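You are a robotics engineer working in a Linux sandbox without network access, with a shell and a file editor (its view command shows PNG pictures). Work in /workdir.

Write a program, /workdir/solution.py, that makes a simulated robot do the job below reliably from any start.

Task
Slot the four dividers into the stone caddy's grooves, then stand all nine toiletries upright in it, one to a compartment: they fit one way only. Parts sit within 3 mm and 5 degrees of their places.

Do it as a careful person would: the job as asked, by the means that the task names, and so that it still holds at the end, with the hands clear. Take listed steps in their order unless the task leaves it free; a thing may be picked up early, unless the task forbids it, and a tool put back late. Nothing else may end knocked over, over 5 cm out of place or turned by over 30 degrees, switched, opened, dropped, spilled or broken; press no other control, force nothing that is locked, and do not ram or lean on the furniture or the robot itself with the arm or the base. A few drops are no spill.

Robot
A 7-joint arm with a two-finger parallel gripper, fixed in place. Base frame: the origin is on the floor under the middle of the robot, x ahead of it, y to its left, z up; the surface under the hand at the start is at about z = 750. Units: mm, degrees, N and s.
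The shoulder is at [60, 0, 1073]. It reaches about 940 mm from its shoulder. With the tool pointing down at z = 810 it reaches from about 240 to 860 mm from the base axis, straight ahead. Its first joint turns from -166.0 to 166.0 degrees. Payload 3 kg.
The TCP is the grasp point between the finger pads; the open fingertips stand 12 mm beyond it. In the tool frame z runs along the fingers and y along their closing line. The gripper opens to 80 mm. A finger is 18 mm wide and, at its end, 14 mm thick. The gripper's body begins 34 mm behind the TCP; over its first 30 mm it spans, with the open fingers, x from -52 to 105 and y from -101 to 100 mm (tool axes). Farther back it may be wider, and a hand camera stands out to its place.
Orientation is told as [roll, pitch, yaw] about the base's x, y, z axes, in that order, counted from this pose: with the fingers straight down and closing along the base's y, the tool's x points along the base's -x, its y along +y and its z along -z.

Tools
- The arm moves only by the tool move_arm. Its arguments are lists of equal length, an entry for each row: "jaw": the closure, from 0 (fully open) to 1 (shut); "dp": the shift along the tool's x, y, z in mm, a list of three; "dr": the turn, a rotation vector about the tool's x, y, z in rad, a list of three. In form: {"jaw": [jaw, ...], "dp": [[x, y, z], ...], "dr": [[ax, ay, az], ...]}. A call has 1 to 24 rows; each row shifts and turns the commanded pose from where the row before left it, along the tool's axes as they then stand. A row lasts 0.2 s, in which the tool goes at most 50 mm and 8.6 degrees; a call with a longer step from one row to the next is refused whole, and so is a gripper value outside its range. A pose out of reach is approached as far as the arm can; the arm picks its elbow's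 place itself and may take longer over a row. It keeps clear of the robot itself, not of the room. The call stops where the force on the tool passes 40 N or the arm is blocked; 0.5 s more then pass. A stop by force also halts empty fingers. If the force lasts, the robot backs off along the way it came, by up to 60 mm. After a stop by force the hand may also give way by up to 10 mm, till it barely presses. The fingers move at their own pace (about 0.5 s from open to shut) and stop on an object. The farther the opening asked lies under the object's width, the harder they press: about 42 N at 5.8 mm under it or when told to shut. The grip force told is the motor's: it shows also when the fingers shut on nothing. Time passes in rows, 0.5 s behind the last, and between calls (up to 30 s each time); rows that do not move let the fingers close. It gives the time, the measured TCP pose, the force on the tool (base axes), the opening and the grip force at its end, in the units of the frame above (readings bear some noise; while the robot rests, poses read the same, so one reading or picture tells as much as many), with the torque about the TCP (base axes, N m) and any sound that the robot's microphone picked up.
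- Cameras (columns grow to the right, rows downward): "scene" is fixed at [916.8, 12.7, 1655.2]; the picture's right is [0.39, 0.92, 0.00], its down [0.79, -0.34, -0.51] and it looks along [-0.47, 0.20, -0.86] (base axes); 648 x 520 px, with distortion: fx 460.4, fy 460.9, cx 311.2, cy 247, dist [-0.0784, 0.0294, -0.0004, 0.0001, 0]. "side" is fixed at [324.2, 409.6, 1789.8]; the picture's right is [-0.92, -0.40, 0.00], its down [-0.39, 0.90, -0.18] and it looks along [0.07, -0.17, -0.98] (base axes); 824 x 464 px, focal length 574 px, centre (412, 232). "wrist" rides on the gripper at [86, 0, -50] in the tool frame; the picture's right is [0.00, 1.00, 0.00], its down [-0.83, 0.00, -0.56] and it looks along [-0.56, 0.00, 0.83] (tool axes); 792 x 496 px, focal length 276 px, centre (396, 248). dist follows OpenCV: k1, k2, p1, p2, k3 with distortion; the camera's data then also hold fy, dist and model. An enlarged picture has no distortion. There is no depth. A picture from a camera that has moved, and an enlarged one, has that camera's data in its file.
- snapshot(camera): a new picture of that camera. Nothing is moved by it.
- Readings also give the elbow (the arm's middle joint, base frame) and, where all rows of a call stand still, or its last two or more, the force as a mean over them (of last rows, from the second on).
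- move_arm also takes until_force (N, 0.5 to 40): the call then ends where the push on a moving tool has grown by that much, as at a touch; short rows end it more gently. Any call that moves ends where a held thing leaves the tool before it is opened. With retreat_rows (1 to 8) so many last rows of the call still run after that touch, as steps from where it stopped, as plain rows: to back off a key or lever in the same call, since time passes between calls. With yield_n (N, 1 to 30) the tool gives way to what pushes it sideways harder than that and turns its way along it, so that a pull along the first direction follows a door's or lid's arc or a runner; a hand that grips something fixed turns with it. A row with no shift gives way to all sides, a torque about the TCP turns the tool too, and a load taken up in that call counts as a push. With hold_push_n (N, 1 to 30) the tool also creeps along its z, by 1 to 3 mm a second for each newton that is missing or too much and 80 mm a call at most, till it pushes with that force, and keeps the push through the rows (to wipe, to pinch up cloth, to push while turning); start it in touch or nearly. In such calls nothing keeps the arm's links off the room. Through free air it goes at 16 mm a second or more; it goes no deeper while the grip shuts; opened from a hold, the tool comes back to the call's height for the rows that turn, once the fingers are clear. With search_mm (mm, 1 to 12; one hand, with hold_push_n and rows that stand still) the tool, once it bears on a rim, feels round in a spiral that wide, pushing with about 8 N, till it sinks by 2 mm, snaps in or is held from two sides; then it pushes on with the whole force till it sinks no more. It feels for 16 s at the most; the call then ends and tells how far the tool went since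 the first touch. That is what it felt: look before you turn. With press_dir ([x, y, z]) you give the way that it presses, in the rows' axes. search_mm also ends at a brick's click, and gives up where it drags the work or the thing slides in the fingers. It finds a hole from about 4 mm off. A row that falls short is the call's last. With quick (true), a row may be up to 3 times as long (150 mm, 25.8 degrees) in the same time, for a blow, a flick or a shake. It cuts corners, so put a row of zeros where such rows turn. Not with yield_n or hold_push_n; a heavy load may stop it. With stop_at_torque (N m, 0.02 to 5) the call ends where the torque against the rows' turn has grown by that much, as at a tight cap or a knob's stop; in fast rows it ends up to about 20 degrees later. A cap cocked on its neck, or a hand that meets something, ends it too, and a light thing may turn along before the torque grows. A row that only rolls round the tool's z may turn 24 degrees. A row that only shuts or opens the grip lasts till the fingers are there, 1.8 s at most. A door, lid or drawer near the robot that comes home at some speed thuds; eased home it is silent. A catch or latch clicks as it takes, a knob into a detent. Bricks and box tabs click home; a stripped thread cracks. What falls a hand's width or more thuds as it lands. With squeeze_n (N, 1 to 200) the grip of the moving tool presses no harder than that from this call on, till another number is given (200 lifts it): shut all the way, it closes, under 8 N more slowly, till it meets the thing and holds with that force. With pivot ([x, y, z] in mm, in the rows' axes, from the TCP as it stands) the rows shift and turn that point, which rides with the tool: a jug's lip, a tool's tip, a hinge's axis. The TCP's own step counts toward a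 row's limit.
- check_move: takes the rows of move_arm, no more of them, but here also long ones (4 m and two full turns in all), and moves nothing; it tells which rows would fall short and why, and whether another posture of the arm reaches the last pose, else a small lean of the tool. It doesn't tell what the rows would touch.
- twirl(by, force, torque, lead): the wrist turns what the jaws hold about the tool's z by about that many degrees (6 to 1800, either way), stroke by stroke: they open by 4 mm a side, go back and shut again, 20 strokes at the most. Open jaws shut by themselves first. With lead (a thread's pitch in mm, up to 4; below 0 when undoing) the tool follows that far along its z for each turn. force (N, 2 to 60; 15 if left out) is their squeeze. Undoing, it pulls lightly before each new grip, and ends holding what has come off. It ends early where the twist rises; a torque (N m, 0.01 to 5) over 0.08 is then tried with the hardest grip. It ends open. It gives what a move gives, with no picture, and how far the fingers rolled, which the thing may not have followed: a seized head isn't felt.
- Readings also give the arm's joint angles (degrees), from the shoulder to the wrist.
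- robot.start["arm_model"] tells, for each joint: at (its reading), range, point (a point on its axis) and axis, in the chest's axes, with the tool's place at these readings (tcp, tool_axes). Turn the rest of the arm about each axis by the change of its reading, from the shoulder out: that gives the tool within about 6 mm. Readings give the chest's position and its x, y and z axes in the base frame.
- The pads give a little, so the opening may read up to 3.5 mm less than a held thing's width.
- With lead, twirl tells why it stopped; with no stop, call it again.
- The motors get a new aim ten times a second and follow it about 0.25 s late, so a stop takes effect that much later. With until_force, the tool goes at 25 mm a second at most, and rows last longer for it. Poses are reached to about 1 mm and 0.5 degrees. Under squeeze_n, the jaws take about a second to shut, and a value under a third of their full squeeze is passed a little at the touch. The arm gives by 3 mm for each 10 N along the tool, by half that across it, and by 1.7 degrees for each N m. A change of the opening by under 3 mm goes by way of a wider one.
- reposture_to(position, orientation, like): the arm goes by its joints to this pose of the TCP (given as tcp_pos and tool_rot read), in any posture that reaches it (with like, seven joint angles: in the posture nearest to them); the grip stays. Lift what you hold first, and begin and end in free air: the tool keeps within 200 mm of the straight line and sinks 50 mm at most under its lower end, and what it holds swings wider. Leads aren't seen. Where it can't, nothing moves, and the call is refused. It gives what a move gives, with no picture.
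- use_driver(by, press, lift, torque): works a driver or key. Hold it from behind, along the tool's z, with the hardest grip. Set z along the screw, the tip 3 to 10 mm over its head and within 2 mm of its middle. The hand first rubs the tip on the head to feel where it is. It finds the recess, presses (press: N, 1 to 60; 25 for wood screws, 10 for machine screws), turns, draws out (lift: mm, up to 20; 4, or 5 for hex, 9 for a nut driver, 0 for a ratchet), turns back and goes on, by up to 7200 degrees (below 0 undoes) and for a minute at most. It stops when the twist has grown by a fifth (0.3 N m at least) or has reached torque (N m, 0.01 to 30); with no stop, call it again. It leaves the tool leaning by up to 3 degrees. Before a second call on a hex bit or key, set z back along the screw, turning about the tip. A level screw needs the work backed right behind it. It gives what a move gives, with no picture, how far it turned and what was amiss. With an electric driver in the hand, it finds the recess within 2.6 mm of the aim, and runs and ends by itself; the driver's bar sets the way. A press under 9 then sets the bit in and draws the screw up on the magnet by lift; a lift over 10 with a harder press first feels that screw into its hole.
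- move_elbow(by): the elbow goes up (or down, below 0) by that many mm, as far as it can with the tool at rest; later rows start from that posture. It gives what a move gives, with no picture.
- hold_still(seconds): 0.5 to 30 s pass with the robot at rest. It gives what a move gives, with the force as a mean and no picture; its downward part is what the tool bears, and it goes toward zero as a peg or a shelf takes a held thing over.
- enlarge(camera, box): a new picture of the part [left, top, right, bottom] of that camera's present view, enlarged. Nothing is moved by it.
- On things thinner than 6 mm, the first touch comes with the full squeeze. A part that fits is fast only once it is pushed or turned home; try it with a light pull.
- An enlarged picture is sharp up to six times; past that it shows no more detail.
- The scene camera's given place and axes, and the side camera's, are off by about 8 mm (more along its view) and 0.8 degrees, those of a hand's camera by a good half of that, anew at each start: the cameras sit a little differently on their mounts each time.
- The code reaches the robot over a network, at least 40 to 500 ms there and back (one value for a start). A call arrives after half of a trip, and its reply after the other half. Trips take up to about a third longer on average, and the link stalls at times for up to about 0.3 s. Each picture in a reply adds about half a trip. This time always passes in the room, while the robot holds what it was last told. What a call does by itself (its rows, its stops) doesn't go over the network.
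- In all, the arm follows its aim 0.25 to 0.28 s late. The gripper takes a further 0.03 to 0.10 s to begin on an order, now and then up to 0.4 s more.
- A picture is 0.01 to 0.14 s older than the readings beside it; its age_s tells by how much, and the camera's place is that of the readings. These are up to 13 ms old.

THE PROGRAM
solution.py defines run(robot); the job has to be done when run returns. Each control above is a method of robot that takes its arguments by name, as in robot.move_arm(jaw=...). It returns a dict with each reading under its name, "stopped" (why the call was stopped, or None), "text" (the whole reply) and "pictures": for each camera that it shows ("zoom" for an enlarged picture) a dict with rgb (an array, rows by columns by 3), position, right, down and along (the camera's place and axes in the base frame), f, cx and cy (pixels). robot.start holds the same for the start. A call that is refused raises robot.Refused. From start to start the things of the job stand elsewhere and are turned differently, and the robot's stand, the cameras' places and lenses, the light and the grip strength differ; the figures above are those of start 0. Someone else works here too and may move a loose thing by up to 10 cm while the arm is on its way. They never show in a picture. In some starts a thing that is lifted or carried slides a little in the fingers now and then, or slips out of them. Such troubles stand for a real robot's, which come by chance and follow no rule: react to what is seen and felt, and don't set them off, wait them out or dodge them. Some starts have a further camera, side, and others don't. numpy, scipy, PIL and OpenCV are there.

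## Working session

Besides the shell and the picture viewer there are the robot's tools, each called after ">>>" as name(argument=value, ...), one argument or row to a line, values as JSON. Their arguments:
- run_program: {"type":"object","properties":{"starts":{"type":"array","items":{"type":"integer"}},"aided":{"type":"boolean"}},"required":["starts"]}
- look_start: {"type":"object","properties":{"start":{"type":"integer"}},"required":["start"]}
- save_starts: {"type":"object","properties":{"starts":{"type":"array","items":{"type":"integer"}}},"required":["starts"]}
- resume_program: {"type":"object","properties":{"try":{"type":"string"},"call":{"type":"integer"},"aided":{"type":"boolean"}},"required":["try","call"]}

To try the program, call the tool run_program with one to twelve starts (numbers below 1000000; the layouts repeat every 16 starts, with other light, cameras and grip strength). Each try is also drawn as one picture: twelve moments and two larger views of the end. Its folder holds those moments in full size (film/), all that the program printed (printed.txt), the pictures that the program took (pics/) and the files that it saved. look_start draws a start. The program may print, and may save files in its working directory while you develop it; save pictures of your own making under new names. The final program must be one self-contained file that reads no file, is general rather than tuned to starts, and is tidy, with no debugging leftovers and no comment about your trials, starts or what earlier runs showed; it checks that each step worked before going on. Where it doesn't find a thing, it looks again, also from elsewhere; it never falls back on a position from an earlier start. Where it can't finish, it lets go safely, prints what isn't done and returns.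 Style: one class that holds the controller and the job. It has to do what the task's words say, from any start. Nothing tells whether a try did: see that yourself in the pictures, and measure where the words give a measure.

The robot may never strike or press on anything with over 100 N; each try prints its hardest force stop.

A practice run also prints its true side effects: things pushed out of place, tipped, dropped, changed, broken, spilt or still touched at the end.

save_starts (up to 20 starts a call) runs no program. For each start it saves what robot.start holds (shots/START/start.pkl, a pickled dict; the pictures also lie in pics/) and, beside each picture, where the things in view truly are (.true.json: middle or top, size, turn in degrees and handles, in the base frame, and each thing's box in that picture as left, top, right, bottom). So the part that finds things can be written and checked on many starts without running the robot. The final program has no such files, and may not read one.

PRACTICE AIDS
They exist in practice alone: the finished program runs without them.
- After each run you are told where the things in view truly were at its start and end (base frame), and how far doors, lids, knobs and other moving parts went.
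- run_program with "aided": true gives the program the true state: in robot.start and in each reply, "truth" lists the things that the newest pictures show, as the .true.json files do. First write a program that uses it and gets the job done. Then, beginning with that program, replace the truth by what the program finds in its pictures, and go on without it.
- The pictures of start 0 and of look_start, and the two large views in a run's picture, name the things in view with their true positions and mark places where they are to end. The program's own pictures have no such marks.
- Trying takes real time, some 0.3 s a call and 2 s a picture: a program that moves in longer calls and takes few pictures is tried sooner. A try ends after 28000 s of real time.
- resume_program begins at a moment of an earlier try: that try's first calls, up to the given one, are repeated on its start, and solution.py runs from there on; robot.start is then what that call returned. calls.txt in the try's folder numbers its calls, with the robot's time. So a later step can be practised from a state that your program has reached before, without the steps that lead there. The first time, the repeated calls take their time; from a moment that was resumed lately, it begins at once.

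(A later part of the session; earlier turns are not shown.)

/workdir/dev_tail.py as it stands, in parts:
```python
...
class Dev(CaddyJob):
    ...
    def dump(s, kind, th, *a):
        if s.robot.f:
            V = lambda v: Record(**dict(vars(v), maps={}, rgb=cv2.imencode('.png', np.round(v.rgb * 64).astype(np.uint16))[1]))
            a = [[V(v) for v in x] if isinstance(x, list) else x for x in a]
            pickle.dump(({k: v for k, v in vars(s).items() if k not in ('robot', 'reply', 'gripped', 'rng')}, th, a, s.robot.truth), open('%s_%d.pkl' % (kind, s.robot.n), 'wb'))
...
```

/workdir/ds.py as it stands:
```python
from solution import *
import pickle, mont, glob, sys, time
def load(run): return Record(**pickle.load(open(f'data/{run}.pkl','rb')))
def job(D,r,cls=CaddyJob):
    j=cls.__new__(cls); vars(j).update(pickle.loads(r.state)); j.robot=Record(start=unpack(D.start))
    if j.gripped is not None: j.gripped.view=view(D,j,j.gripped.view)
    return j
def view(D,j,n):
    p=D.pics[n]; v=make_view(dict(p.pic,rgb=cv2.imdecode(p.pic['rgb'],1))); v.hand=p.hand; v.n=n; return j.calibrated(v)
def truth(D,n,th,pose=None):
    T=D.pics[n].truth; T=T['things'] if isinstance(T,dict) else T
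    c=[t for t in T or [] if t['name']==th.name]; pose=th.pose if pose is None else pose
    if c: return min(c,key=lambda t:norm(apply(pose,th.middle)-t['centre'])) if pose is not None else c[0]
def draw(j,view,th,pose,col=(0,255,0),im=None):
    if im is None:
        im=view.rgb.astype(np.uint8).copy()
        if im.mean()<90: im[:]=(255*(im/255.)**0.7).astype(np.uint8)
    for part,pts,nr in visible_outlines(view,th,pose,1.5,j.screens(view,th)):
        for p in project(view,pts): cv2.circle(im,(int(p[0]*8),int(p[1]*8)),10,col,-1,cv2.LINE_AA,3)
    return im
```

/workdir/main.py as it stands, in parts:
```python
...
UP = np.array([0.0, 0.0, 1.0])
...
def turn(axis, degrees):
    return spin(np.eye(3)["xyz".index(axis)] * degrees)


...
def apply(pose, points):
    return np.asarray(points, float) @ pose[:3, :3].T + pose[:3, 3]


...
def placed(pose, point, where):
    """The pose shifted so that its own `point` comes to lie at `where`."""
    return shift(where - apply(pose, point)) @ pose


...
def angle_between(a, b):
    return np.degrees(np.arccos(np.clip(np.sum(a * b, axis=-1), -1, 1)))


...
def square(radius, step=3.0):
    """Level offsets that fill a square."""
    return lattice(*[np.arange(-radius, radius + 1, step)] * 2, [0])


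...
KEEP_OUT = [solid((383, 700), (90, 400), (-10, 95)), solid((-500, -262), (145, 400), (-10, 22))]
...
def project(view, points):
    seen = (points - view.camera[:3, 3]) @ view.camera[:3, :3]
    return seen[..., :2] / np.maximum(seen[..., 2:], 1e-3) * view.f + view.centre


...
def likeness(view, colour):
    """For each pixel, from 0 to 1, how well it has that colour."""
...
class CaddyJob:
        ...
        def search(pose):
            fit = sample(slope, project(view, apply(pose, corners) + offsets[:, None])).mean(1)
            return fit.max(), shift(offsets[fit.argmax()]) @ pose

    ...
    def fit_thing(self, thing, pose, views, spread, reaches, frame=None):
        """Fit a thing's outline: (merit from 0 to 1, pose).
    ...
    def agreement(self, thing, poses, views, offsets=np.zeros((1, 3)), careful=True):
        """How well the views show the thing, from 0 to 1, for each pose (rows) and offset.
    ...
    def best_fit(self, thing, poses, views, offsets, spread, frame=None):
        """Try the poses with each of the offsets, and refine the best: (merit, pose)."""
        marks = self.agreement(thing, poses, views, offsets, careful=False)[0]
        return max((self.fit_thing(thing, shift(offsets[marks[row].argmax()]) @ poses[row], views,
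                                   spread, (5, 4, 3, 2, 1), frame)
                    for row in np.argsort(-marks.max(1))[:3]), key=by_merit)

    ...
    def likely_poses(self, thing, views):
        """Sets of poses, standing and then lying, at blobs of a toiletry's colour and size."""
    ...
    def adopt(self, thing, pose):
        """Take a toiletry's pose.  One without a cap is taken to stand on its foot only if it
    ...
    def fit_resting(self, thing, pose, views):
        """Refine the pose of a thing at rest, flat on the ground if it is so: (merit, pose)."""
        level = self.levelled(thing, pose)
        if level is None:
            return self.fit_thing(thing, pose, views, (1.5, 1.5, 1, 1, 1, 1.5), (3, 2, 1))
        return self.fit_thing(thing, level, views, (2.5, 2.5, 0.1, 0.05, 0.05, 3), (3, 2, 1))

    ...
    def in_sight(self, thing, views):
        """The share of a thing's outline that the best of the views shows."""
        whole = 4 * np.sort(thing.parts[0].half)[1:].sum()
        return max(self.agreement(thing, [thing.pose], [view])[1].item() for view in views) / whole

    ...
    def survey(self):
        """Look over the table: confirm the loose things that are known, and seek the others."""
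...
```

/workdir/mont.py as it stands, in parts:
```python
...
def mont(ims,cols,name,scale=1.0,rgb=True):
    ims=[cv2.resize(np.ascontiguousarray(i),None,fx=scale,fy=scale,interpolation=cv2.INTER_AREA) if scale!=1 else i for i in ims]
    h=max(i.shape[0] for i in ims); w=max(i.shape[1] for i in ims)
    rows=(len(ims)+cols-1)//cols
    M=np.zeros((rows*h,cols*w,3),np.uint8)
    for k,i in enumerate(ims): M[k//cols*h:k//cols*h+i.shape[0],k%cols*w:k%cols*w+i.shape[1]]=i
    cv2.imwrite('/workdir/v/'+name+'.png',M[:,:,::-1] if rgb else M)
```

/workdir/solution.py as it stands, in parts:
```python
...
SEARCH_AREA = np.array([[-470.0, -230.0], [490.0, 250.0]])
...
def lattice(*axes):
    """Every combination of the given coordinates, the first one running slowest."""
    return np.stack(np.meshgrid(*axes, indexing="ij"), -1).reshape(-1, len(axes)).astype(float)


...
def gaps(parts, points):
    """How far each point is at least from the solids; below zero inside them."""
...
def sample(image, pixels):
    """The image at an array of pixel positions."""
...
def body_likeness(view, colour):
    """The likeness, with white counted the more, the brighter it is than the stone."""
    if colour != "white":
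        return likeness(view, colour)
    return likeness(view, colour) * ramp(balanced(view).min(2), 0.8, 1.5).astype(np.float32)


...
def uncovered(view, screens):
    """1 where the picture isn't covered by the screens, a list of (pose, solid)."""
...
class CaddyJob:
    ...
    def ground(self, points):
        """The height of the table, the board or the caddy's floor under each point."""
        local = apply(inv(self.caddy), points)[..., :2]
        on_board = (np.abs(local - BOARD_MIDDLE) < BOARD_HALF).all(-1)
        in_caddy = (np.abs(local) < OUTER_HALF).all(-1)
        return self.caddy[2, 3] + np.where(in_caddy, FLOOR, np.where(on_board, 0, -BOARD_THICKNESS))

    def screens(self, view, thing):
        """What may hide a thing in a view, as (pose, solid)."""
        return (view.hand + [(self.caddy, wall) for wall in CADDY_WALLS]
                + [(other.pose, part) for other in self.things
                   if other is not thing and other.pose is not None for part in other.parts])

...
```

View /workdir/v/ov.png

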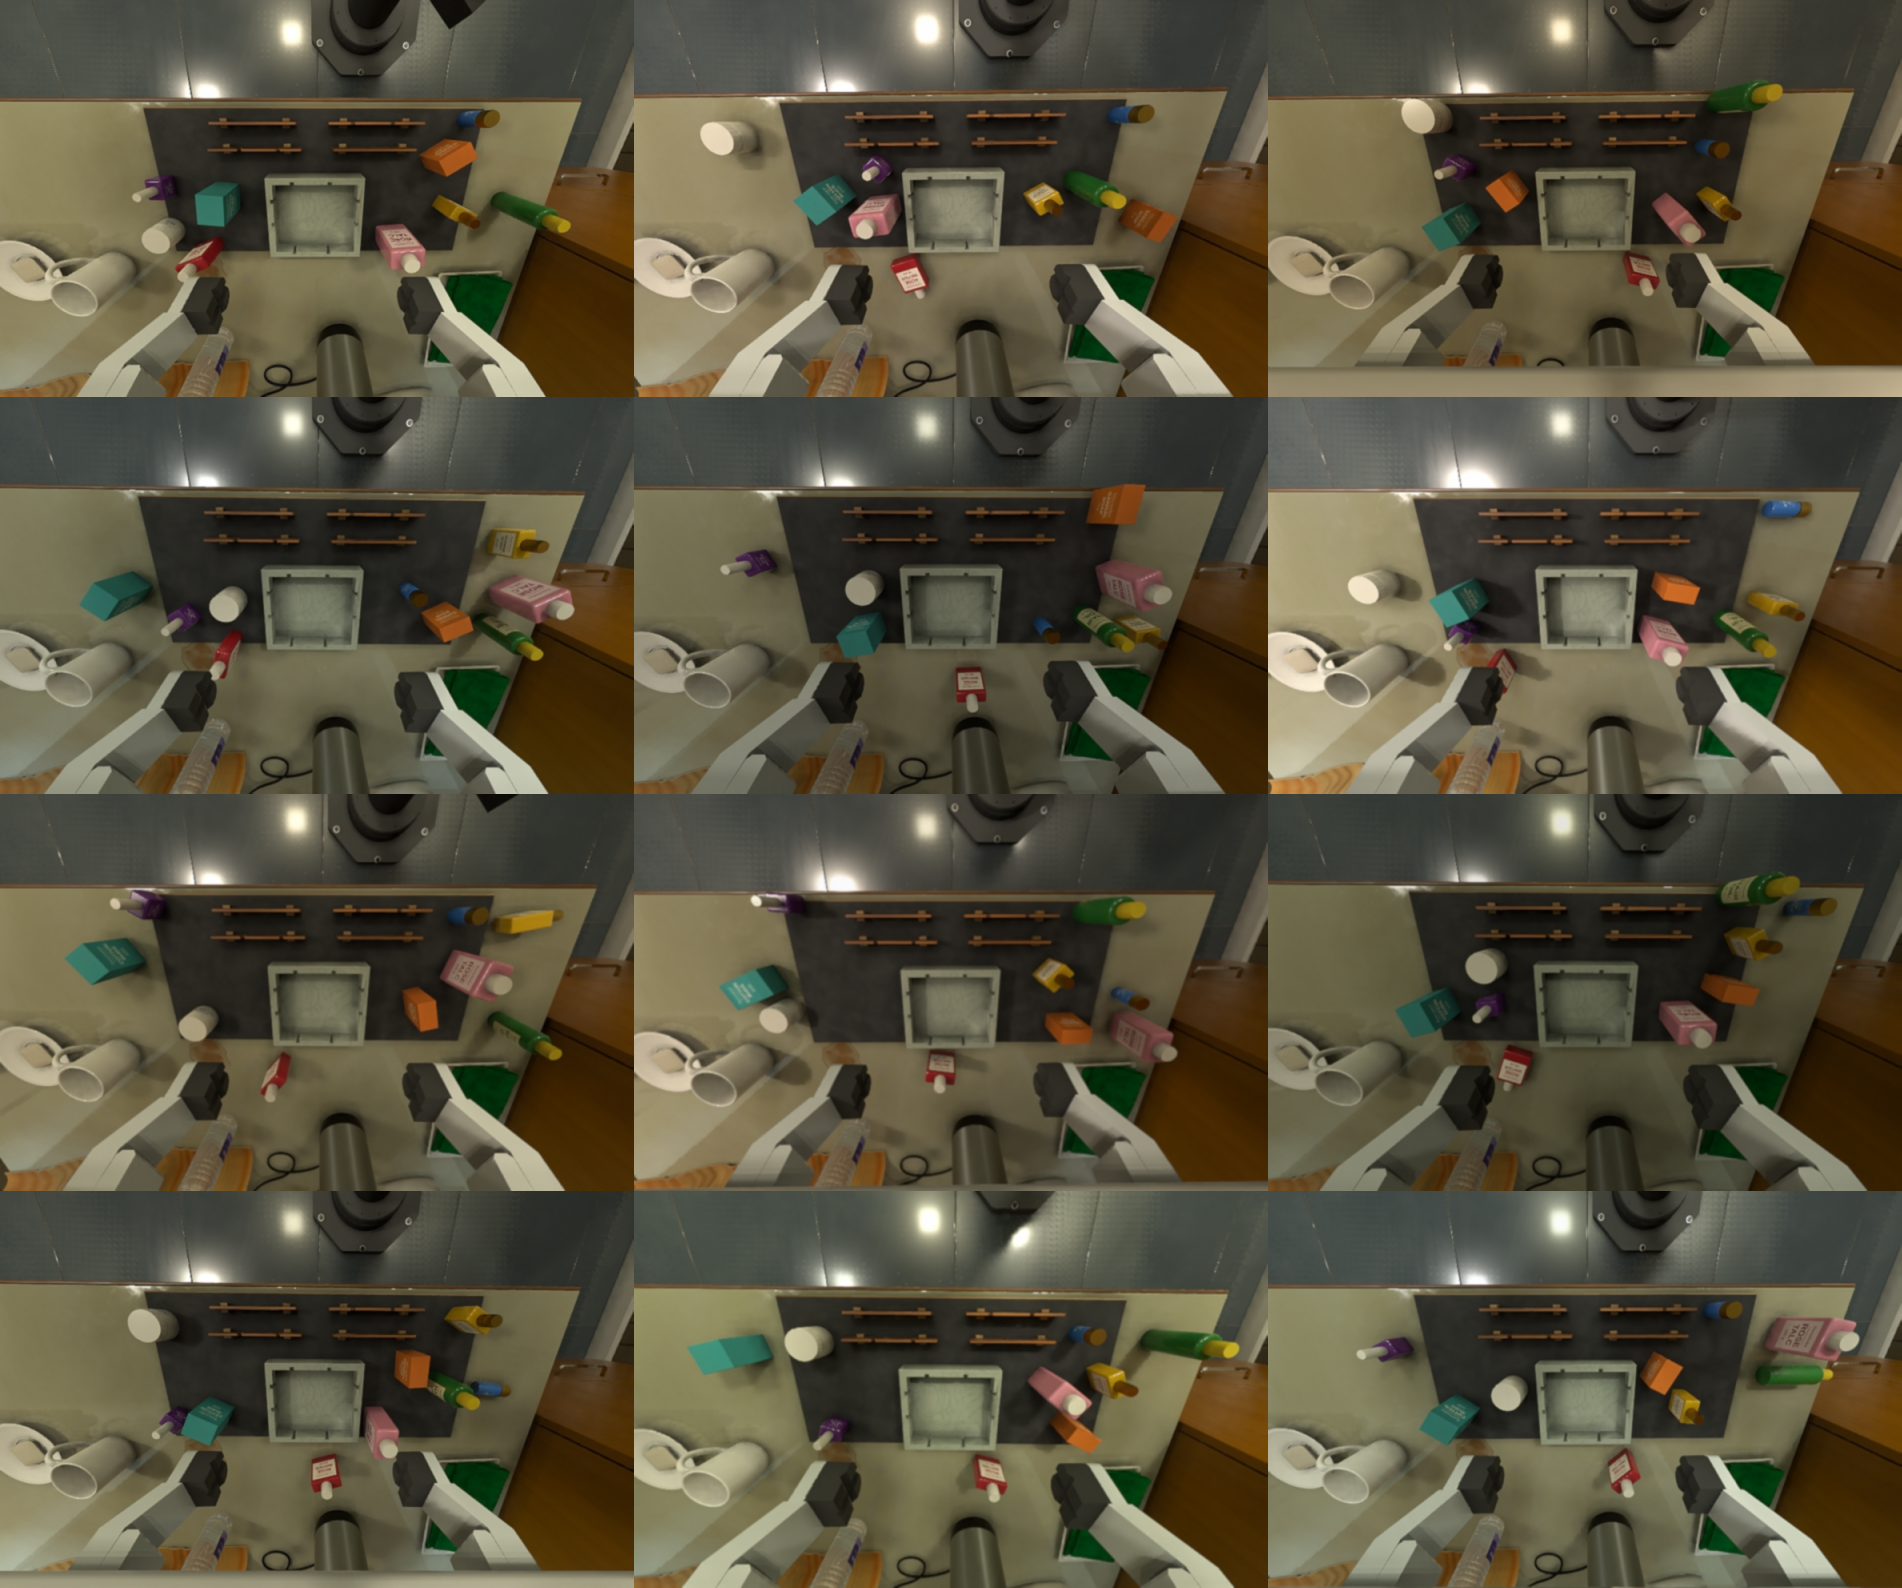

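```bash
cd /workdir
cat > t_stat.py <<'E'
from ds import *
import sys,glob,os
runs=sorted(os.path.basename(p)[:-4] for p in glob.glob('data/01*.pkl'))
part=int(sys.argv[1]); out=[]
for run in runs[part::2]:
    D=load(run); r=D.survey[0]; j=job(D,r); views=[view(D,j,n) for n in r.pics[:3]]; T=D.pics[r.pics[0]].truth; 
    line=[]
    for th in reversed(j.toiletries):
        t=next((x for n in r.pics[:3] for x in [truth(D,n,th)] if x),None); best=(0,None); first=None
        for count,poses in enumerate(j.likely_poses(th,views)):
            m,p=j.best_fit(th,poses,views,square(18),(8,8,4,4,4,15))
            a=j.agreement(th,[p],views)[0].item(); e=norm(apply(p,th.middle)-t['centre']); tilt=angle_between(p[:3,2],UP)
            ok=e<5 and abs(min(tilt,180-tilt)-min(t['tilt'],180-t['tilt']))<10
            out.append((run,th.name,count,m,a,e,ok,p)); 
            if ok and first is None: first=count
            if m>best[0]: best=(m,p,ok)
        if best[0]>0.33: j.adopt(th,best[1])
        line.append('%s %.2f%s@%s'%(th.name[:4],best[0],'' if best[2] else ' WRONG',first))
    print(run[4:],' '.join(line),flush=True)
pickle.dump(out,open('/tmp/stat%d.pkl'%part,'wb'))
E
export OMP_NUM_THREADS=1 OPENBLAS_NUM_THREADS=1; time (python t_stat.py 0 > /tmp/s0.txt 2>&1 & python t_stat.py 1 > /tmp/s1.txt 2>&1; wait); cat /tmp/s0.txt /tmp/s1.txt
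```

```text
start7 hair 0.88@0 talc 0.60@0 rose 0.16 WRONG@None scen 0.63@0 nail 0.71@0 cott 0.85@2 soap 0.88@0 lip  0.64@0 cold 0.67@0
start19 hair 0.38@6 talc 0.73@0 rose 0.60@0 scen 0.56@0 nail 0.77@0 cott 0.89@0 soap 0.83@3 lip  0.61@0 cold 0.92@0
start20 hair 0.69@0 talc 0.75@0 rose 0.61@0 scen 0.56@0 nail 0.72@0 cott 0.86@0 soap 0.91@0 lip  0.63@0 cold 0.89@0
start5 hair 0.62@0 talc 0.66@0 rose 0.58@0 scen 0.56@0 nail 0.63@0 cott 0.89@0 soap 0.81@0 lip  0.87@1 cold 0.83@0
start33 hair 0.90@0 talc 0.69@0 rose 0.17 WRONG@None scen 0.64@0 nail 0.85@0 cott 0.88@0 soap 0.94@0 lip  0.75@0 cold 0.70@0
start35 hair 0.43@0 talc 0.74@0 rose 0.60@0 scen 0.59@0 nail 0.70@0 cott 0.93@0 soap 0.87@3 lip  0.63@0 cold 0.94@0
start37 hair 0.59@0 talc 0.63@0 rose 0.49@0 scen 0.52@0 nail 0.58@0 cott 0.88@0 soap 0.83@0 lip  0.87@1 cold 0.57@0
start39 hair 0.87@0 talc 0.57@0 rose 0.12 WRONG@None scen 0.62@0 nail 0.57@0 cott 0.83@2 soap 0.87@0 lip  0.64@0 cold 0.70@0
start41 hair 0.53@0 talc 0.65@0 rose 0.25 WRONG@None scen 0.67@0 nail 0.44@0 cott 0.88@0 soap 0.91@0 lip  0.76@1 cold 0.76@0
start43 hair 0.79@1 talc 0.79@3 rose 0.56@0 scen 0.60@0 nail 0.63@0 cott 0.84@0 soap 0.81@0 lip  0.72@0 cold 0.93@0
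start1 hair 0.88@0 talc 0.71@0 rose 0.23 WRONG@None scen 0.60@0 nail 0.81@0 cott 0.83@0 soap 0.97@0 lip  0.75@0 cold 0.65@0
start2 hair 0.68@0 talc 0.67@0 rose 0.61@0 scen 0.58@0 nail 0.75@0 cott 0.89@0 soap 0.85@0 lip  0.65@0 cold 0.82@0
start24 hair 0.17 WRONG@None talc 0.59@0 rose 0.14 WRONG@None scen 0.67@0 nail 0.73@0 cott 0.86@0 soap 0.76@0 lip  0.37@0 cold 0.93@2
start32 hair 0.75@0 talc 0.74@0 rose 0.60@0 scen 0.61@0 nail 0.72@0 cott 0.91@0 soap 0.89@0 lip  0.63@0 cold 0.44 WRONG@None
start34 hair 0.76@0 talc 0.76@0 rose 0.63@0 scen 0.57@0 nail 0.79@0 cott 0.93@0 soap 0.84@0 lip  0.74@0 cold 0.74@0
start36 hair 0.16 WRONG@None talc 0.73@0 rose 0.20 WRONG@None scen 0.36@3 nail 0.72@0 cott 0.86@0 soap 0.88@0 lip  0.63@0 cold 0.86@2
start38 hair 0.60@0 talc 0.67@0 rose 0.44@3 scen 0.52@2 nail 0.78@0 cott 0.89@0 soap 0.85@0 lip  0.76@0 cold 0.93@0
start40 hair 0.66@0 talc 0.71@0 rose 0.33@10 scen 0.71@0 nail 0.77@0 cott 0.89@0 soap 0.82@0 lip  0.49@0 cold 0.84@0
start42 hair 0.61@0 talc 0.74@0 rose 0.57@0 scen 0.62@0 nail 0.74@0 cott 0.84@0 soap 0.83@0 lip  0.60@0 cold 0.89@0
real	2m51.939s
user	5m18.736s
sys	0m0.757s
```

```bash
cd /workdir; cat > t_a.py <<'E'
from ds import *
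def tpose(th,t):
    return placed(turn('z',t['yaw']),th.middle,np.array(t['centre']))
rows=[]
for run,name in (('012_start7','rose'),('014_start33','rose'),('014_start39','rose'),('014_start41','rose'),('013_start24','rose'),('014_start36','hair'),('013_start24','hair'),('014_start32','cold')):
    D=load(run); r=D.survey[0]; j=job(D,r); views=[view(D,j,n) for n in r.pics[:3]]
    th=next(t for t in j.toiletries if t.name.startswith(name)); t=next((x for n in r.pics[:3] for x in [truth(D,n,th)] if x),None)
    p=tpose(th,t); m,p2=j.fit_thing(th,p,views,(8,8,4,4,4,15),(5,4,3,2,1)); a=j.agreement(th,[p2],views)[0].item()
    print(run,name,t['tilt'],'merit %.2f agr %.2f sup %.2f'%(m,a,m/a),apply(inv(j.caddy),p[:3,3]))
    for v in views:
        c=project(v,apply(p,th.middle)).astype(int); im=v.rgb.astype(np.uint8); lk=(np.dstack([likeness(v,th.parts[0].colour)]*3)*255).astype(np.uint8)
        for a in (im,lk):
            a=cv2.copyMakeBorder(a,150,150,150,150,cv2.BORDER_CONSTANT); c2=np.clip(c,-80,[870,570])
            rows.append(cv2.resize(a[c2[1]+90:c2[1]+210,c2[0]+90:c2[0]+210],None,fx=1.6,fy=1.6))
mont.mont(rows,6,'a')
E
python t_a.py
```

```text
012_start7 rose 0 merit 0.42 agr 0.58 sup 0.73 [ 18.6 125.2  -8.4]
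014_start33 rose 90 merit 0.11 agr 0.21 sup 0.50 [ 88.9 163.2 -46.9]
014_start39 rose 0 merit 0.31 agr 0.38 sup 0.80 [ 18.9 125.1  -8.1]
014_start41 rose 0 merit 0.61 agr 0.68 sup 0.89 [-23.7 151.7  -8. ]
013_start24 rose 90 merit 0.07 agr 0.17 sup 0.42 [152.7 156.6 -47.2]
014_start36 hair 0 merit 0.66 agr 0.71 sup 0.92 [-256.6   20.8    0.3]
013_start24 hair 0 merit 0.50 agr 0.65 sup 0.78 [-228.6 -185.     0.8]
014_start32 cold 0 merit 0.80 agr 0.85 sup 0.95 [285.1  37.1   0.8]
```

View /workdir/v/a.png

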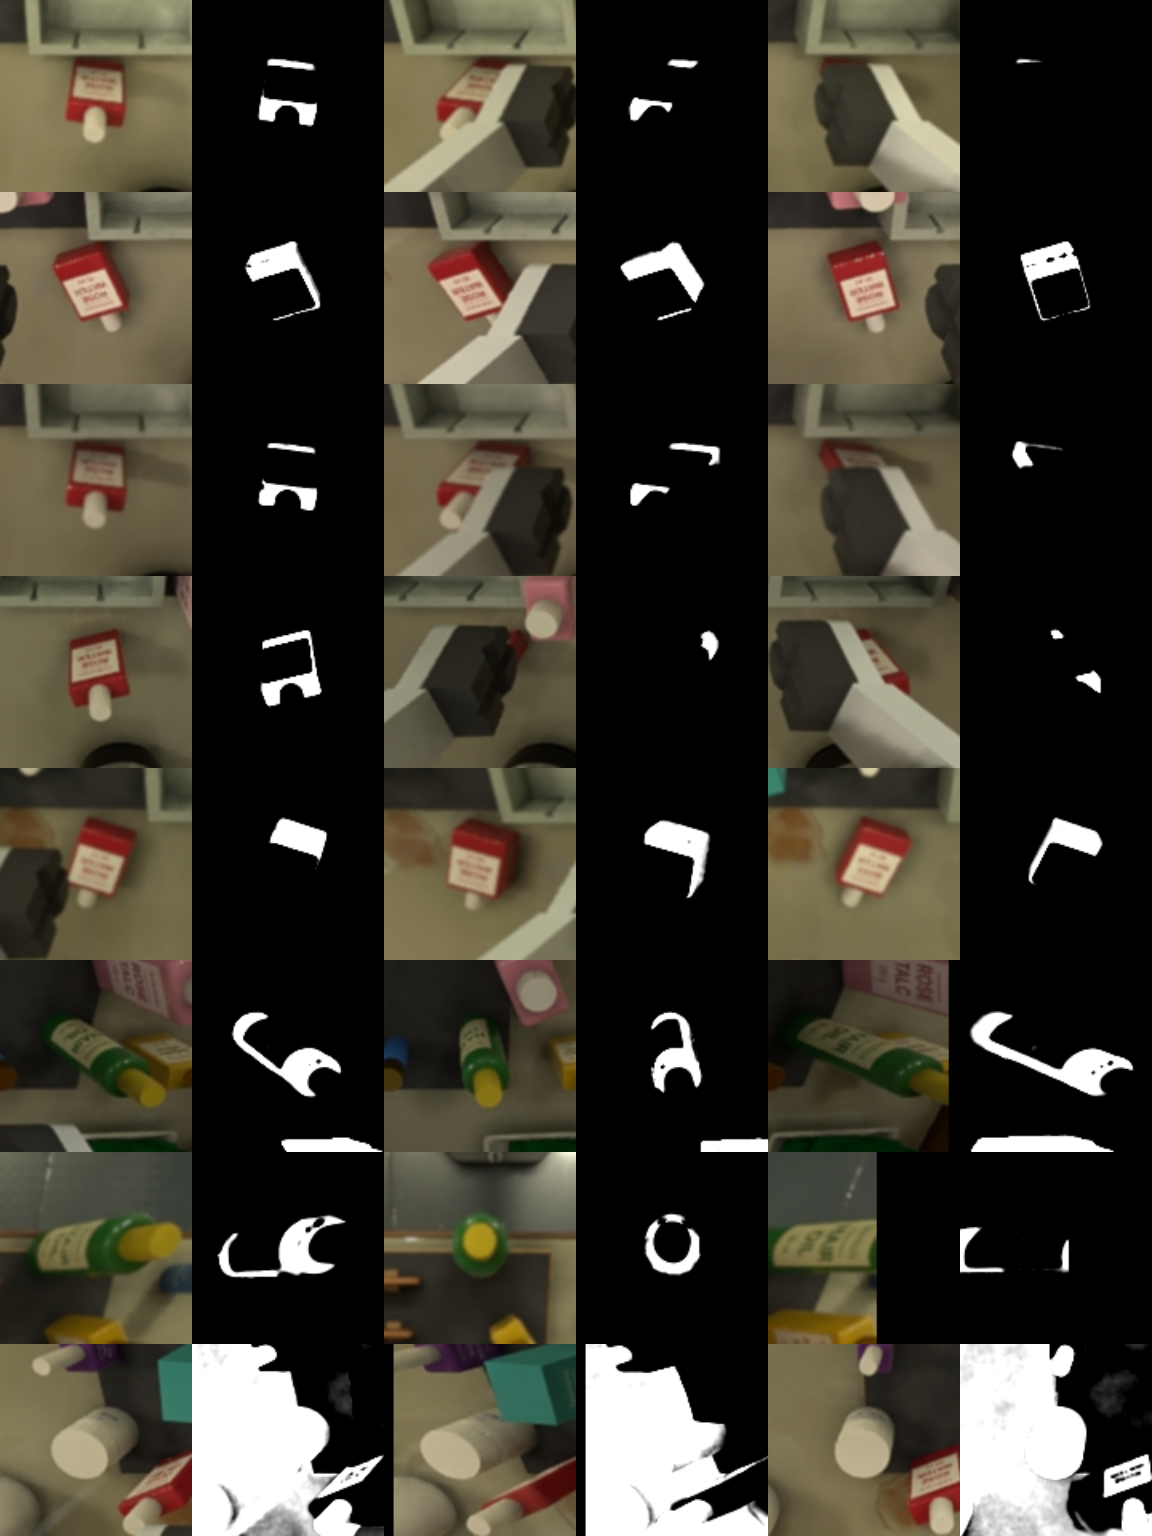

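```bash
cd /workdir; cat > mkov.py <<'E'
from ds import *
import os
S=[]
for run in sorted(os.path.basename(p)[:-4] for p in glob.glob('data/01*.pkl')):
    D=load(run); r=D.survey[0]; j=job(D,r); pics=[n for n in r.pics if D.pics[n].pic['f']<300][:9]
    T={th.name:next((x for n in r.pics for x in [truth(D,n,th)] if x),None) for th in j.toiletries}
    T['all']=D.pics[r.pics[0]].truth
    S.append(Record(run=run,state=r.state,start=D.start,pics={n:D.pics[n] for n in (r.pics if run[:3]=='014' else pics)},order=pics,T=T))
pickle.dump(S,open('data/ov.pkl','wb'))
E
python mkov.py; ls -la data/ov.pkl
cat > t_prop.py <<'E'
from ds import *
import solution as M
S=pickle.load(open('data/ov.pkl','rb'))
def filled(view,colour,size):
    key=(colour,size)
    if key not in view.maps:
        m=body_likeness(view,colour)
        if size and colour!='white':
            d=int(size*view.f/(view.camera[2,3]-800))|1
            m=cv2.morphologyEx(m,cv2.MORPH_CLOSE,cv2.getStructuringElement(cv2.MORPH_ELLIPSE,(d,d)))
        view.maps[key]=m
    return view.maps[key]
def cmap(self,thing,views,height,step,size,power):
    axes=[np.arange(*span,step) for span in SEARCH_AREA.T]; cells=apply(self.caddy,lattice(*axes,[0])); cells[:,2]=self.ground(cells)+height
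    total,count=np.zeros((2,len(cells)),np.float32)
    for view in views:
        pixels=project(view,cells); others=[s for s in self.screens(view,thing) if s[0] is not self.caddy]
        seen=sample(uncovered(view,others),pixels); total+=seen*sample(filled(view,thing.parts[0].colour,size),pixels); count+=seen
    return cells,((total/np.maximum(count,1.5))**power).reshape(len(axes[0]),-1)
def props(self,thing,views,size,power,frac):
    body,step=thing.parts[0],4.0
    hs=[frac*2*body.half[2]]+([body.half[0]] if thing.round else [body.half[1],body.half[0]])
    disc=cv2.getStructuringElement(cv2.MORPH_ELLIPSE,[int(3.2*norm(body.half[:2])/step)|1]*2); R=[]
    for h in hs:
        cells,b=cmap(self,thing,views,h,step,size,power); b=cv2.morphologyEx(b,cv2.MORPH_TOPHAT,disc)
        m=cv2.GaussianBlur(b,(0,0),0.6*body.half[:2].mean()/step).ravel()
        loc=apply(inv(self.caddy),cells); loc[:,2]=0; m[(gaps(KEEP_OUT,loc)<12)|(loc[:,1]<-205)|(loc[:,0]<-460)]=0; L=[]
        for _ in range(8):
            s=cells[m.argmax()]; L.append((m.max(),s)); m[norm(cells[:,:2]-s[:2],axis=1)<30]=0
        R.append(L)
    return R
J=[]
for s in S:
    j=job(s,s); J.append((s,j,[view(s,j,n) for n in s.order[:3]]))
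for size,power,frac in eval(sys.argv[1]):
    bad=[];mins=[]
    for s,j,views in J:
        for th in j.toiletries:
            t=s.T[th.name]; R=props(j,th,views,size,power,frac); R=R[:1] if t['tilt']<20 else R[1:]
            c=[(k,m,norm((p-t['centre'])[:2])) for L in R for k,(m,p) in enumerate(L) if norm((p-t['centre'])[:2])<(14 if t['tilt']<20 else 24)]
            k=min(c)[0] if c else 9
            if c: mins.append(min(c)[1])
            if k>0: bad.append('%s/%s%s:%d'%(s.run[9:],th.name[:4],'_' if t['tilt']>20 else '',k))
    print(size,power,frac,len(bad),' '.join(bad),'min',np.sort(mins)[:4].round(2).tolist(),flush=True)
E
export OMP_NUM_THREADS=1 OPENBLAS_NUM_THREADS=1; time (python t_prop.py "[(0,2,.5),(50,2,.5),(50,2,.8)]" > /tmp/s0.txt 2>&1 & python t_prop.py "[(0,2,.85),(80,2,.5),(80,3,.8)]" > /tmp/s1.txt 2>&1; wait); cat /tmp/s0.txt /tmp/s1.txt
```

```text
-rw-r--r-- 1 agent agent 117770014 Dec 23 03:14 data/ov.pkl
Still running in the background as job /tmp/bash_jobs.1000/00843f265cec (pid 6415).
```

```bash
cat /tmp/s0.txt /tmp/s1.txt; free -m; top -bn1 | head -12
```

```text
0 2 0.5 60 7/cold:9 7/rose:4 1/cold:9 1/soap:9 1/rose_:6 19/soap:9 19/scen:9 19/rose:9 19/talc:9 19/hair:9 2/cold:9 2/cott:9 2/scen:9 2/rose:9 20/scen:9 20/rose:9 20/talc:9 20/hair:3 24/cold:1 24/scen:9 24/rose_:4 24/hair:4 5/cold:9 5/rose:6 5/hair:9 32/cold:1 33/cold:9 33/soap:9 33/rose_:6 34/cold:9 34/scen:9 34/rose:6 35/soap:1 35/scen:9 35/rose:9 35/talc:9 35/hair:9 36/scen:9 36/rose:9 36/talc:9 36/hair:5 37/cold:9 37/rose:2 37/hair:9 38/cold:9 38/rose:1 39/cold:2 39/rose:5 40/rose_:3 40/talc:9 41/cold:9 41/rose:6 41/talc:9 42/cold:1 42/scen:9 42/rose:9 42/talc:9 43/scen:9 43/rose:5 43/talc:1 min [0.03999999910593033, 0.03999999910593033, 0.05000000074505806, 0.05000000074505806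]
0 2 0.85 67 7/lip :9 7/nail:9 7/rose:1 7/talc:9 7/hair:9 1/lip :9 1/rose_:6 1/talc:1 19/rose:1 19/talc:9 19/hair:1 2/lip :9 2/scen:9 2/talc:9 2/hair:9 20/rose:9 20/talc:1 20/hair:1 24/lip :9 24/rose_:4 24/talc:9 24/hair:3 5/rose:9 5/talc:9 32/lip :9 32/rose:2 32/talc:9 32/hair:5 33/lip :9 33/rose_:6 33/talc:9 33/hair:2 34/lip :9 34/scen:9 34/rose:9 34/talc:9 34/hair:9 35/rose:2 35/talc:9 36/nail:9 36/rose:1 36/talc:1 36/hair:1 37/rose:9 37/talc:9 38/lip :9 38/rose:2 38/talc:9 38/hair:9 39/lip :9 39/nail:9 39/rose:1 39/talc:9 39/hair:9 40/rose_:3 40/talc:1 40/hair:3 41/rose:9 41/talc:9 41/hair:1 42/lip :9 42/nail:9 42/rose:9 42/talc:2 42/hair:9 43/lip :9 43/rose:9 min [0.07000000029802322, 0.10000000149011612, 0.15000000596046448, 0.17000000178813934]
               total        used        free      shared  buff/cache   available
Mem:            3984        2192        1854          13         124        1792
Swap:              0           0           0
top - 03:24:20 up  8:24,  0 users,  load average: 4.68, 4.27, 2.57
Tasks: 86 total, 2 running, 84 sleep, 0 d-sleep, 0 stopped, 0 zombie
%Cpu(s): 50.0 us,  2.4 sy,  0.0 ni, 47.6 id,  0.0 wa,  0.0 hi,  0.0 si,  0.0 st 
MiB Mem :   3984.8 total,   1850.6 free,   2195.8 used,    125.0 buff/cache     
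MiB Swap:      0.0 total,      0.0 free,      0.0 used.   1789.0 avail Mem 

  PID USER      PR  NI    VIRT    RES    SHR S  %CPU  %MEM     TIME+ COMMAND
 6425 agent     20   0 2382940   1.9g  12884 R  99.3  48.3   2:34.96 python3.13
    1 root      10 -10   66796  14128  10008 S   5.0   0.3   1:40.17 process_a+
    2 root      20   0       0      0      0 S   0.0   0.0   0:00.00 kthreadd
    3 root      20   0       0      0      0 S   0.0   0.0   0:00.00 pool_work+
    4 root       0 -20       0      0      0 I   0.0   0.0   0:00.00 kworker/R+
```

```bash
cd /workdir; kill -- -$(cat /tmp/bash_jobs.1000/00843f265cec/pid); python - <<'E'
import pickle
S=pickle.load(open('data/ov.pkl','rb'))
import os; os.makedirs('data/ov',exist_ok=True)
for s in S: pickle.dump(s,open('data/ov/%s.pkl'%s.run,'wb'))
os.remove('data/ov.pkl')
E
cat > t_prop.py <<'E'
from ds import *
def filled(view,colour,size):
    key=(colour,size)
    if key not in view.maps:
        m=body_likeness(view,colour)
        if size and colour!='white':
            d=int(size*view.f/(view.camera[2,3]-800))|1
            m=cv2.morphologyEx(m,cv2.MORPH_CLOSE,np.ones((d,d),np.uint8))
        view.maps[key]=m
    return view.maps[key]
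def cmap(self,thing,views,heights,step,size,power):
    axes=[np.arange(*span,step) for span in SEARCH_AREA.T]; cells=apply(self.caddy,lattice(*axes,[0])); cells[:,2]=self.ground(cells)
    total,count=np.zeros((2,len(cells)),np.float32)
    for view in views:
        pixels=project(view,cells+np.array(heights)[:,None,None]*UP); others=[s for s in self.screens(view,thing) if s[0] is not self.caddy]
        seen=sample(uncovered(view,others),pixels); total+=(seen*sample(filled(view,thing.parts[0].colour,size),pixels)).mean(0); count+=seen.mean(0)
    return cells,((total/np.maximum(count,1.5))**power).reshape(len(axes[0]),-1)
def props(self,thing,views,size,power,frac):
    body,step=thing.parts[0],4.0
    hs=[2*body.half[2]]+([2*body.half[0]] if thing.round else [2*body.half[1],2*body.half[0]])
    disc=cv2.getStructuringElement(cv2.MORPH_ELLIPSE,[int(3.2*norm(body.half[:2])/step)|1]*2); R=[]
    for h in hs:
        cells,b=cmap(self,thing,views,h*np.array(frac),step,size,power); b=cv2.morphologyEx(b,cv2.MORPH_TOPHAT,disc)
        m=cv2.GaussianBlur(b,(0,0),0.6*body.half[:2].mean()/step).ravel()
        loc=apply(inv(self.caddy),cells); loc[:,2]=0; m[(gaps(KEEP_OUT,loc)<12)|(loc[:,1]<-205)|(loc[:,0]<-460)]=0; L=[]
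        for _ in range(8):
            s=cells[m.argmax()]; L.append((m.max(),s)); m[norm(cells[:,:2]-s[:2],axis=1)<30]=0
        R.append(L)
    return R
V=eval(sys.argv[1]); bad={v:[] for v in V}; mins={v:[] for v in V}; errs={v:[] for v in V}
for f in sorted(glob.glob('data/ov/*')):
    s=pickle.load(open(f,'rb')); j=job(s,s); views=[view(s,j,n) for n in s.order[:3]]
    for v in V:
        for th in j.toiletries:
            t=s.T[th.name]; R=props(j,th,views,*v); R=R[:1] if t['tilt']<20 else R[1:]
            c=[(k,m,norm((p-t['centre'])[:2])) for L in R for k,(m,p) in enumerate(L) if norm((p-t['centre'])[:2])<(18 if t['tilt']<20 else 26)]
            k=min(c)[0] if c else 9
            if c: mins[v].append(float(min(c)[1])); errs[v].append(min(c)[2])
            if k>0: bad[v].append('%s/%s%s:%d'%(s.run[9:],th.name[:4],'_' if t['tilt']>20 else '',k))
for v in V: print(v,len(bad[v]),' '.join(bad[v])[:500],'min',np.sort(mins[v])[:4].round(2).tolist(),'err',np.percentile(errs[v],[50,90]),flush=True)
E
export OMP_NUM_THREADS=1 OPENBLAS_NUM_THREADS=1; time (timeout 500 python t_prop.py "[(0,2,(.1,.5,.95)),(45,2,(.1,.5,.95))]" > /tmp/s0.txt 2>&1 & timeout 500 python t_prop.py "[(0,1,(.1,.5,.95)),(45,4,(.1,.5,.95))]" > /tmp/s1.txt 2>&1; wait); cat /tmp/s0.txt /tmp/s1.txt
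```

```text
(0, 2, (0.1, 0.5, 0.95)) 21 7/cold:2 1/rose_:3 19/rose:1 2/talc:1 20/scen:1 20/hair:1 24/rose_:4 24/talc:1 24/hair:1 5/rose:1 32/rose:1 33/rose_:3 35/rose:1 36/scen:1 36/hair:1 38/rose:1 39/cold:2 40/rose_:4 40/hair:1 41/rose:1 41/talc:1 min [0.06, 0.08, 0.09, 0.1] err [10.  16.1]
(45, 2, (0.1, 0.5, 0.95)) 10 7/cold:2 1/rose_:1 2/soap:2 24/soap:1 24/rose_:3 5/soap:2 39/cold:2 40/soap:1 40/rose_:1 42/soap:2 min [0.1, 0.11, 0.12, 0.14] err [ 5.1 12.2]
(0, 1, (0.1, 0.5, 0.95)) 12 7/cold:2 1/rose_:4 19/rose:1 20/scen:1 24/rose_:3 33/rose_:4 35/rose:1 36/scen:1 36/rose:2 39/cold:2 40/rose_:3 41/rose:2 min [0.16, 0.19, 0.2, 0.21] err [ 8.7 16.1]
(45, 4, (0.1, 0.5, 0.95)) 10 7/cold:2 1/rose_:2 2/soap:2 24/rose_:3 5/soap:1 32/cold:2 39/cold:2 40/soap:1 40/rose_:2 42/soap:2 min [0.01, 0.02, 0.02, 0.03] err [ 5.7 12.3]
real	0m26.539s
user	0m50.994s
sys	0m0.369s
```

```bash
cd /workdir; grep -h "refit" runs/013_*/out.txt runs/012_start7/out.txt | python -c "
import sys,re,collections
d=collections.defaultdict(list)
for l in sys.stdin:
    m=re.search(r'refit (.*?) (\d\.\d\d) ',l); d[m[1]].append(float(m[2]))
for k,v in d.items(): print(k,len(v),sorted(v)[:14])
"; python - <<'E'
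import pickle,numpy as np,collections
o=pickle.load(open('/tmp/stat0.pkl','rb'))+pickle.load(open('/tmp/stat1.pkl','rb'))
for n in dict.fromkeys(x[1] for x in o):
    F=sorted([x for x in o if x[1]==n and x[5]>30],key=lambda x:-x[3])[:3]; N=sorted([x for x in o if x[1]==n and x[5]<=30 and not x[6]],key=lambda x:-x[3])[:3]; T=sorted([x for x in o if x[1]==n and x[6]],key=lambda x:x[3])[:3]
    f=lambda L:' '.join('%.2f(%.2f,%.2f)'%(x[3],x[3]/x[4],x[4]) for x in L)
    print(n[:5],'far',f(F),'| near',f(N),'| true',f(T))
E
```

```text
talc tin 16 [0.49, 0.54, 0.63, 0.65, 0.69, 0.75, 0.76, 0.79, 0.8, 0.81, 0.81, 0.82, 0.87, 0.89]
long divider 28 [0.45, 0.5, 0.54, 0.58, 0.6, 0.61, 0.61, 0.64, 0.66, 0.66, 0.66, 0.67, 0.68, 0.69]
nail polish 15 [0.58, 0.62, 0.62, 0.62, 0.63, 0.64, 0.68, 0.74, 0.76, 0.8, 0.86, 0.86, 0.86, 0.88]
rose water bottle 37 [0.02, 0.02, 0.02, 0.05, 0.08, 0.08, 0.09, 0.14, 0.29, 0.29, 0.31, 0.33, 0.36, 0.38]
short divider 76 [0.33, 0.34, 0.37, 0.37, 0.37, 0.39, 0.39, 0.39, 0.4, 0.4, 0.41, 0.41, 0.42, 0.42]
cold cream jar 14 [0.76, 0.77, 0.77, 0.78, 0.8, 0.84, 0.91, 0.92, 0.92, 0.92, 0.92, 0.92, 0.92, 0.92]
lip balm 18 [0.01, 0.15, 0.21, 0.27, 0.3, 0.31, 0.33, 0.46, 0.52, 0.55, 0.64, 0.64, 0.67, 0.68]
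soap carton 13 [0.77, 0.79, 0.79, 0.8, 0.86, 0.86, 0.86, 0.87, 0.87, 0.92, 0.92, 0.93, 0.93]
cotton bud box 15 [0.88, 0.88, 0.89, 0.9, 0.91, 0.91, 0.91, 0.92, 0.93, 0.94, 0.94, 0.94, 0.94, 0.94]
scent bottle 20 [0.02, 0.28, 0.39, 0.4, 0.41, 0.46, 0.49, 0.5, 0.51, 0.51, 0.52, 0.53, 0.54, 0.54]
hair oil bottle 16 [0.23, 0.35, 0.41, 0.5, 0.5, 0.52, 0.52, 0.56, 0.57, 0.57, 0.59, 0.66, 0.67, 0.7]
hair  far 0.19(0.47,0.41) 0.19(0.49,0.39) 0.19(0.46,0.40) | near 0.26(0.57,0.44) 0.25(0.52,0.48) 0.23(0.55,0.42) | true 0.38(0.80,0.47) 0.43(0.81,0.53) 0.43(0.80,0.54)
talc  far 0.26(0.64,0.41) 0.26(0.64,0.40) 0.24(0.61,0.40) | near 0.30(0.58,0.53) 0.26(0.62,0.42) 0.24(0.59,0.40) | true 0.30(0.53,0.57) 0.54(0.85,0.63) 0.57(0.84,0.68)
rose  far 0.26(0.59,0.45) 0.25(0.64,0.39) 0.23(0.58,0.40) | near 0.24(0.54,0.44) 0.23(0.49,0.47) 0.23(0.65,0.35) | true 0.33(0.67,0.49) 0.44(0.86,0.51) 0.48(0.88,0.54)
scent far 0.25(0.54,0.46) 0.25(0.54,0.45) 0.24(0.55,0.44) | near 0.28(0.73,0.38) 0.22(0.68,0.32) 0.21(0.51,0.40) | true 0.36(0.78,0.47) 0.50(0.79,0.62) 0.52(0.87,0.59)
nail  far 0.44(0.66,0.67) 0.38(0.63,0.60) 0.33(0.72,0.46) | near 0.51(0.69,0.73) 0.48(0.74,0.65) 0.48(0.68,0.70) | true 0.31(0.60,0.52) 0.41(0.68,0.61) 0.44(0.73,0.61)
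cotto far 0.21(0.57,0.37) 0.21(0.45,0.46) 0.20(0.54,0.37) | near 0.40(0.65,0.61) 0.40(0.65,0.62) 0.39(0.63,0.62) | true 0.24(0.51,0.47) 0.26(0.51,0.51) 0.76(0.82,0.93)
soap  far 0.21(0.59,0.36) 0.21(0.51,0.40) 0.21(0.55,0.38) | near 0.35(0.66,0.53) 0.34(0.63,0.53) 0.33(0.66,0.51) | true 0.76(0.94,0.81) 0.81(0.99,0.82) 0.81(0.97,0.84)
lip b far 0.35(0.66,0.54) 0.26(0.63,0.41) 0.22(0.54,0.41) | near 0.47(0.78,0.60) 0.44(0.71,0.62) 0.44(0.70,0.62) | true 0.24(0.84,0.29) 0.30(0.48,0.63) 0.37(0.80,0.47)
cold  far 0.33(0.61,0.55) 0.32(0.60,0.53) 0.30(0.66,0.45) | near 0.50(0.68,0.73) 0.49(0.67,0.73) 0.49(0.64,0.77) | true 0.56(0.74,0.76) 0.57(0.75,0.76) 0.65(0.81,0.80)
```

```bash
cd /workdir; cat > mkcl.py <<'E'
from ds import *
import os
os.makedirs('data/cl',exist_ok=True)
for run in sorted(os.path.basename(p)[:-4] for p in glob.glob('data/01[23]*.pkl')):
    D=load(run); R=[]
    for kind in ('review','letgo'):
        for r in getattr(D,kind):
            if not r.pics: continue
            j=job(D,r); n=r.pics[0]
            k=r.thing if kind=='review' else next(i for i,t in enumerate(j.things) if t is j.held)
            th=j.things[k]; pose=th.pose if kind=='review' else r.args[0]
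            t=truth(D,n,th,pose); st=pickle.loads(r.state); st['gripped']=None; st['held']=None
            if t: R.append(Record(kind=kind,n=n,k=k,pose=pose,err=norm(apply(pose,th.middle)-t['centre']),state=pickle.dumps(st),pics={n:D.pics[n]},start=D.start if not R else R[0].start,run=run))
    if run[:3]=='012': R=R[:40]
    pickle.dump(R,open('data/cl/%s.pkl'%run,'wb')); print(run,len(R))
E
python mkcl.py; cat > t_a.py <<'E'
from ds import *
L=[]
for f in sorted(glob.glob('data/cl/*')):
    for r in pickle.load(open(f,'rb')):
        if r.err>4: continue
        j=job(r,r); th=j.things[r.k]; th.pose=r.pose; v=view(r,j,r.n)
        m,p=j.fit_resting(th,r.pose,[v]); a=j.agreement(th,[p],[v])[0].item(); s=j.in_sight(th,[v])
        if m<0.42 and not (th.notches and m>0.36):
            im=draw(j,v,th,p); px=project(v,apply(p,th.skin)); c=px.mean(0).astype(int); h=int(np.ptp(px,axis=0).max()*.65)+8
            im=cv2.copyMakeBorder(im,600,600,600,600,cv2.BORDER_CONSTANT); im=cv2.resize(im[600+c[1]-h:600+c[1]+h,600+c[0]-h:600+c[0]+h],(300,300),interpolation=cv2.INTER_AREA)
            cv2.putText(im,'%s %s%d s%.2f a%.2f v%.1f'%(r.run[9:],r.kind[0],r.n,m/a,a,s),(2,14),0,.5,(255,255,255),1); L.append((m,im))
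L.sort(key=by_merit); print(len(L)); mont.mont([x[1] for x in L[:20]],5,'a')
E
python t_a.py
```

```text
012_start7 40
013_start1 37
013_start19 27
013_start2 41
013_start20 56
013_start24 38
013_start5 37
21
```

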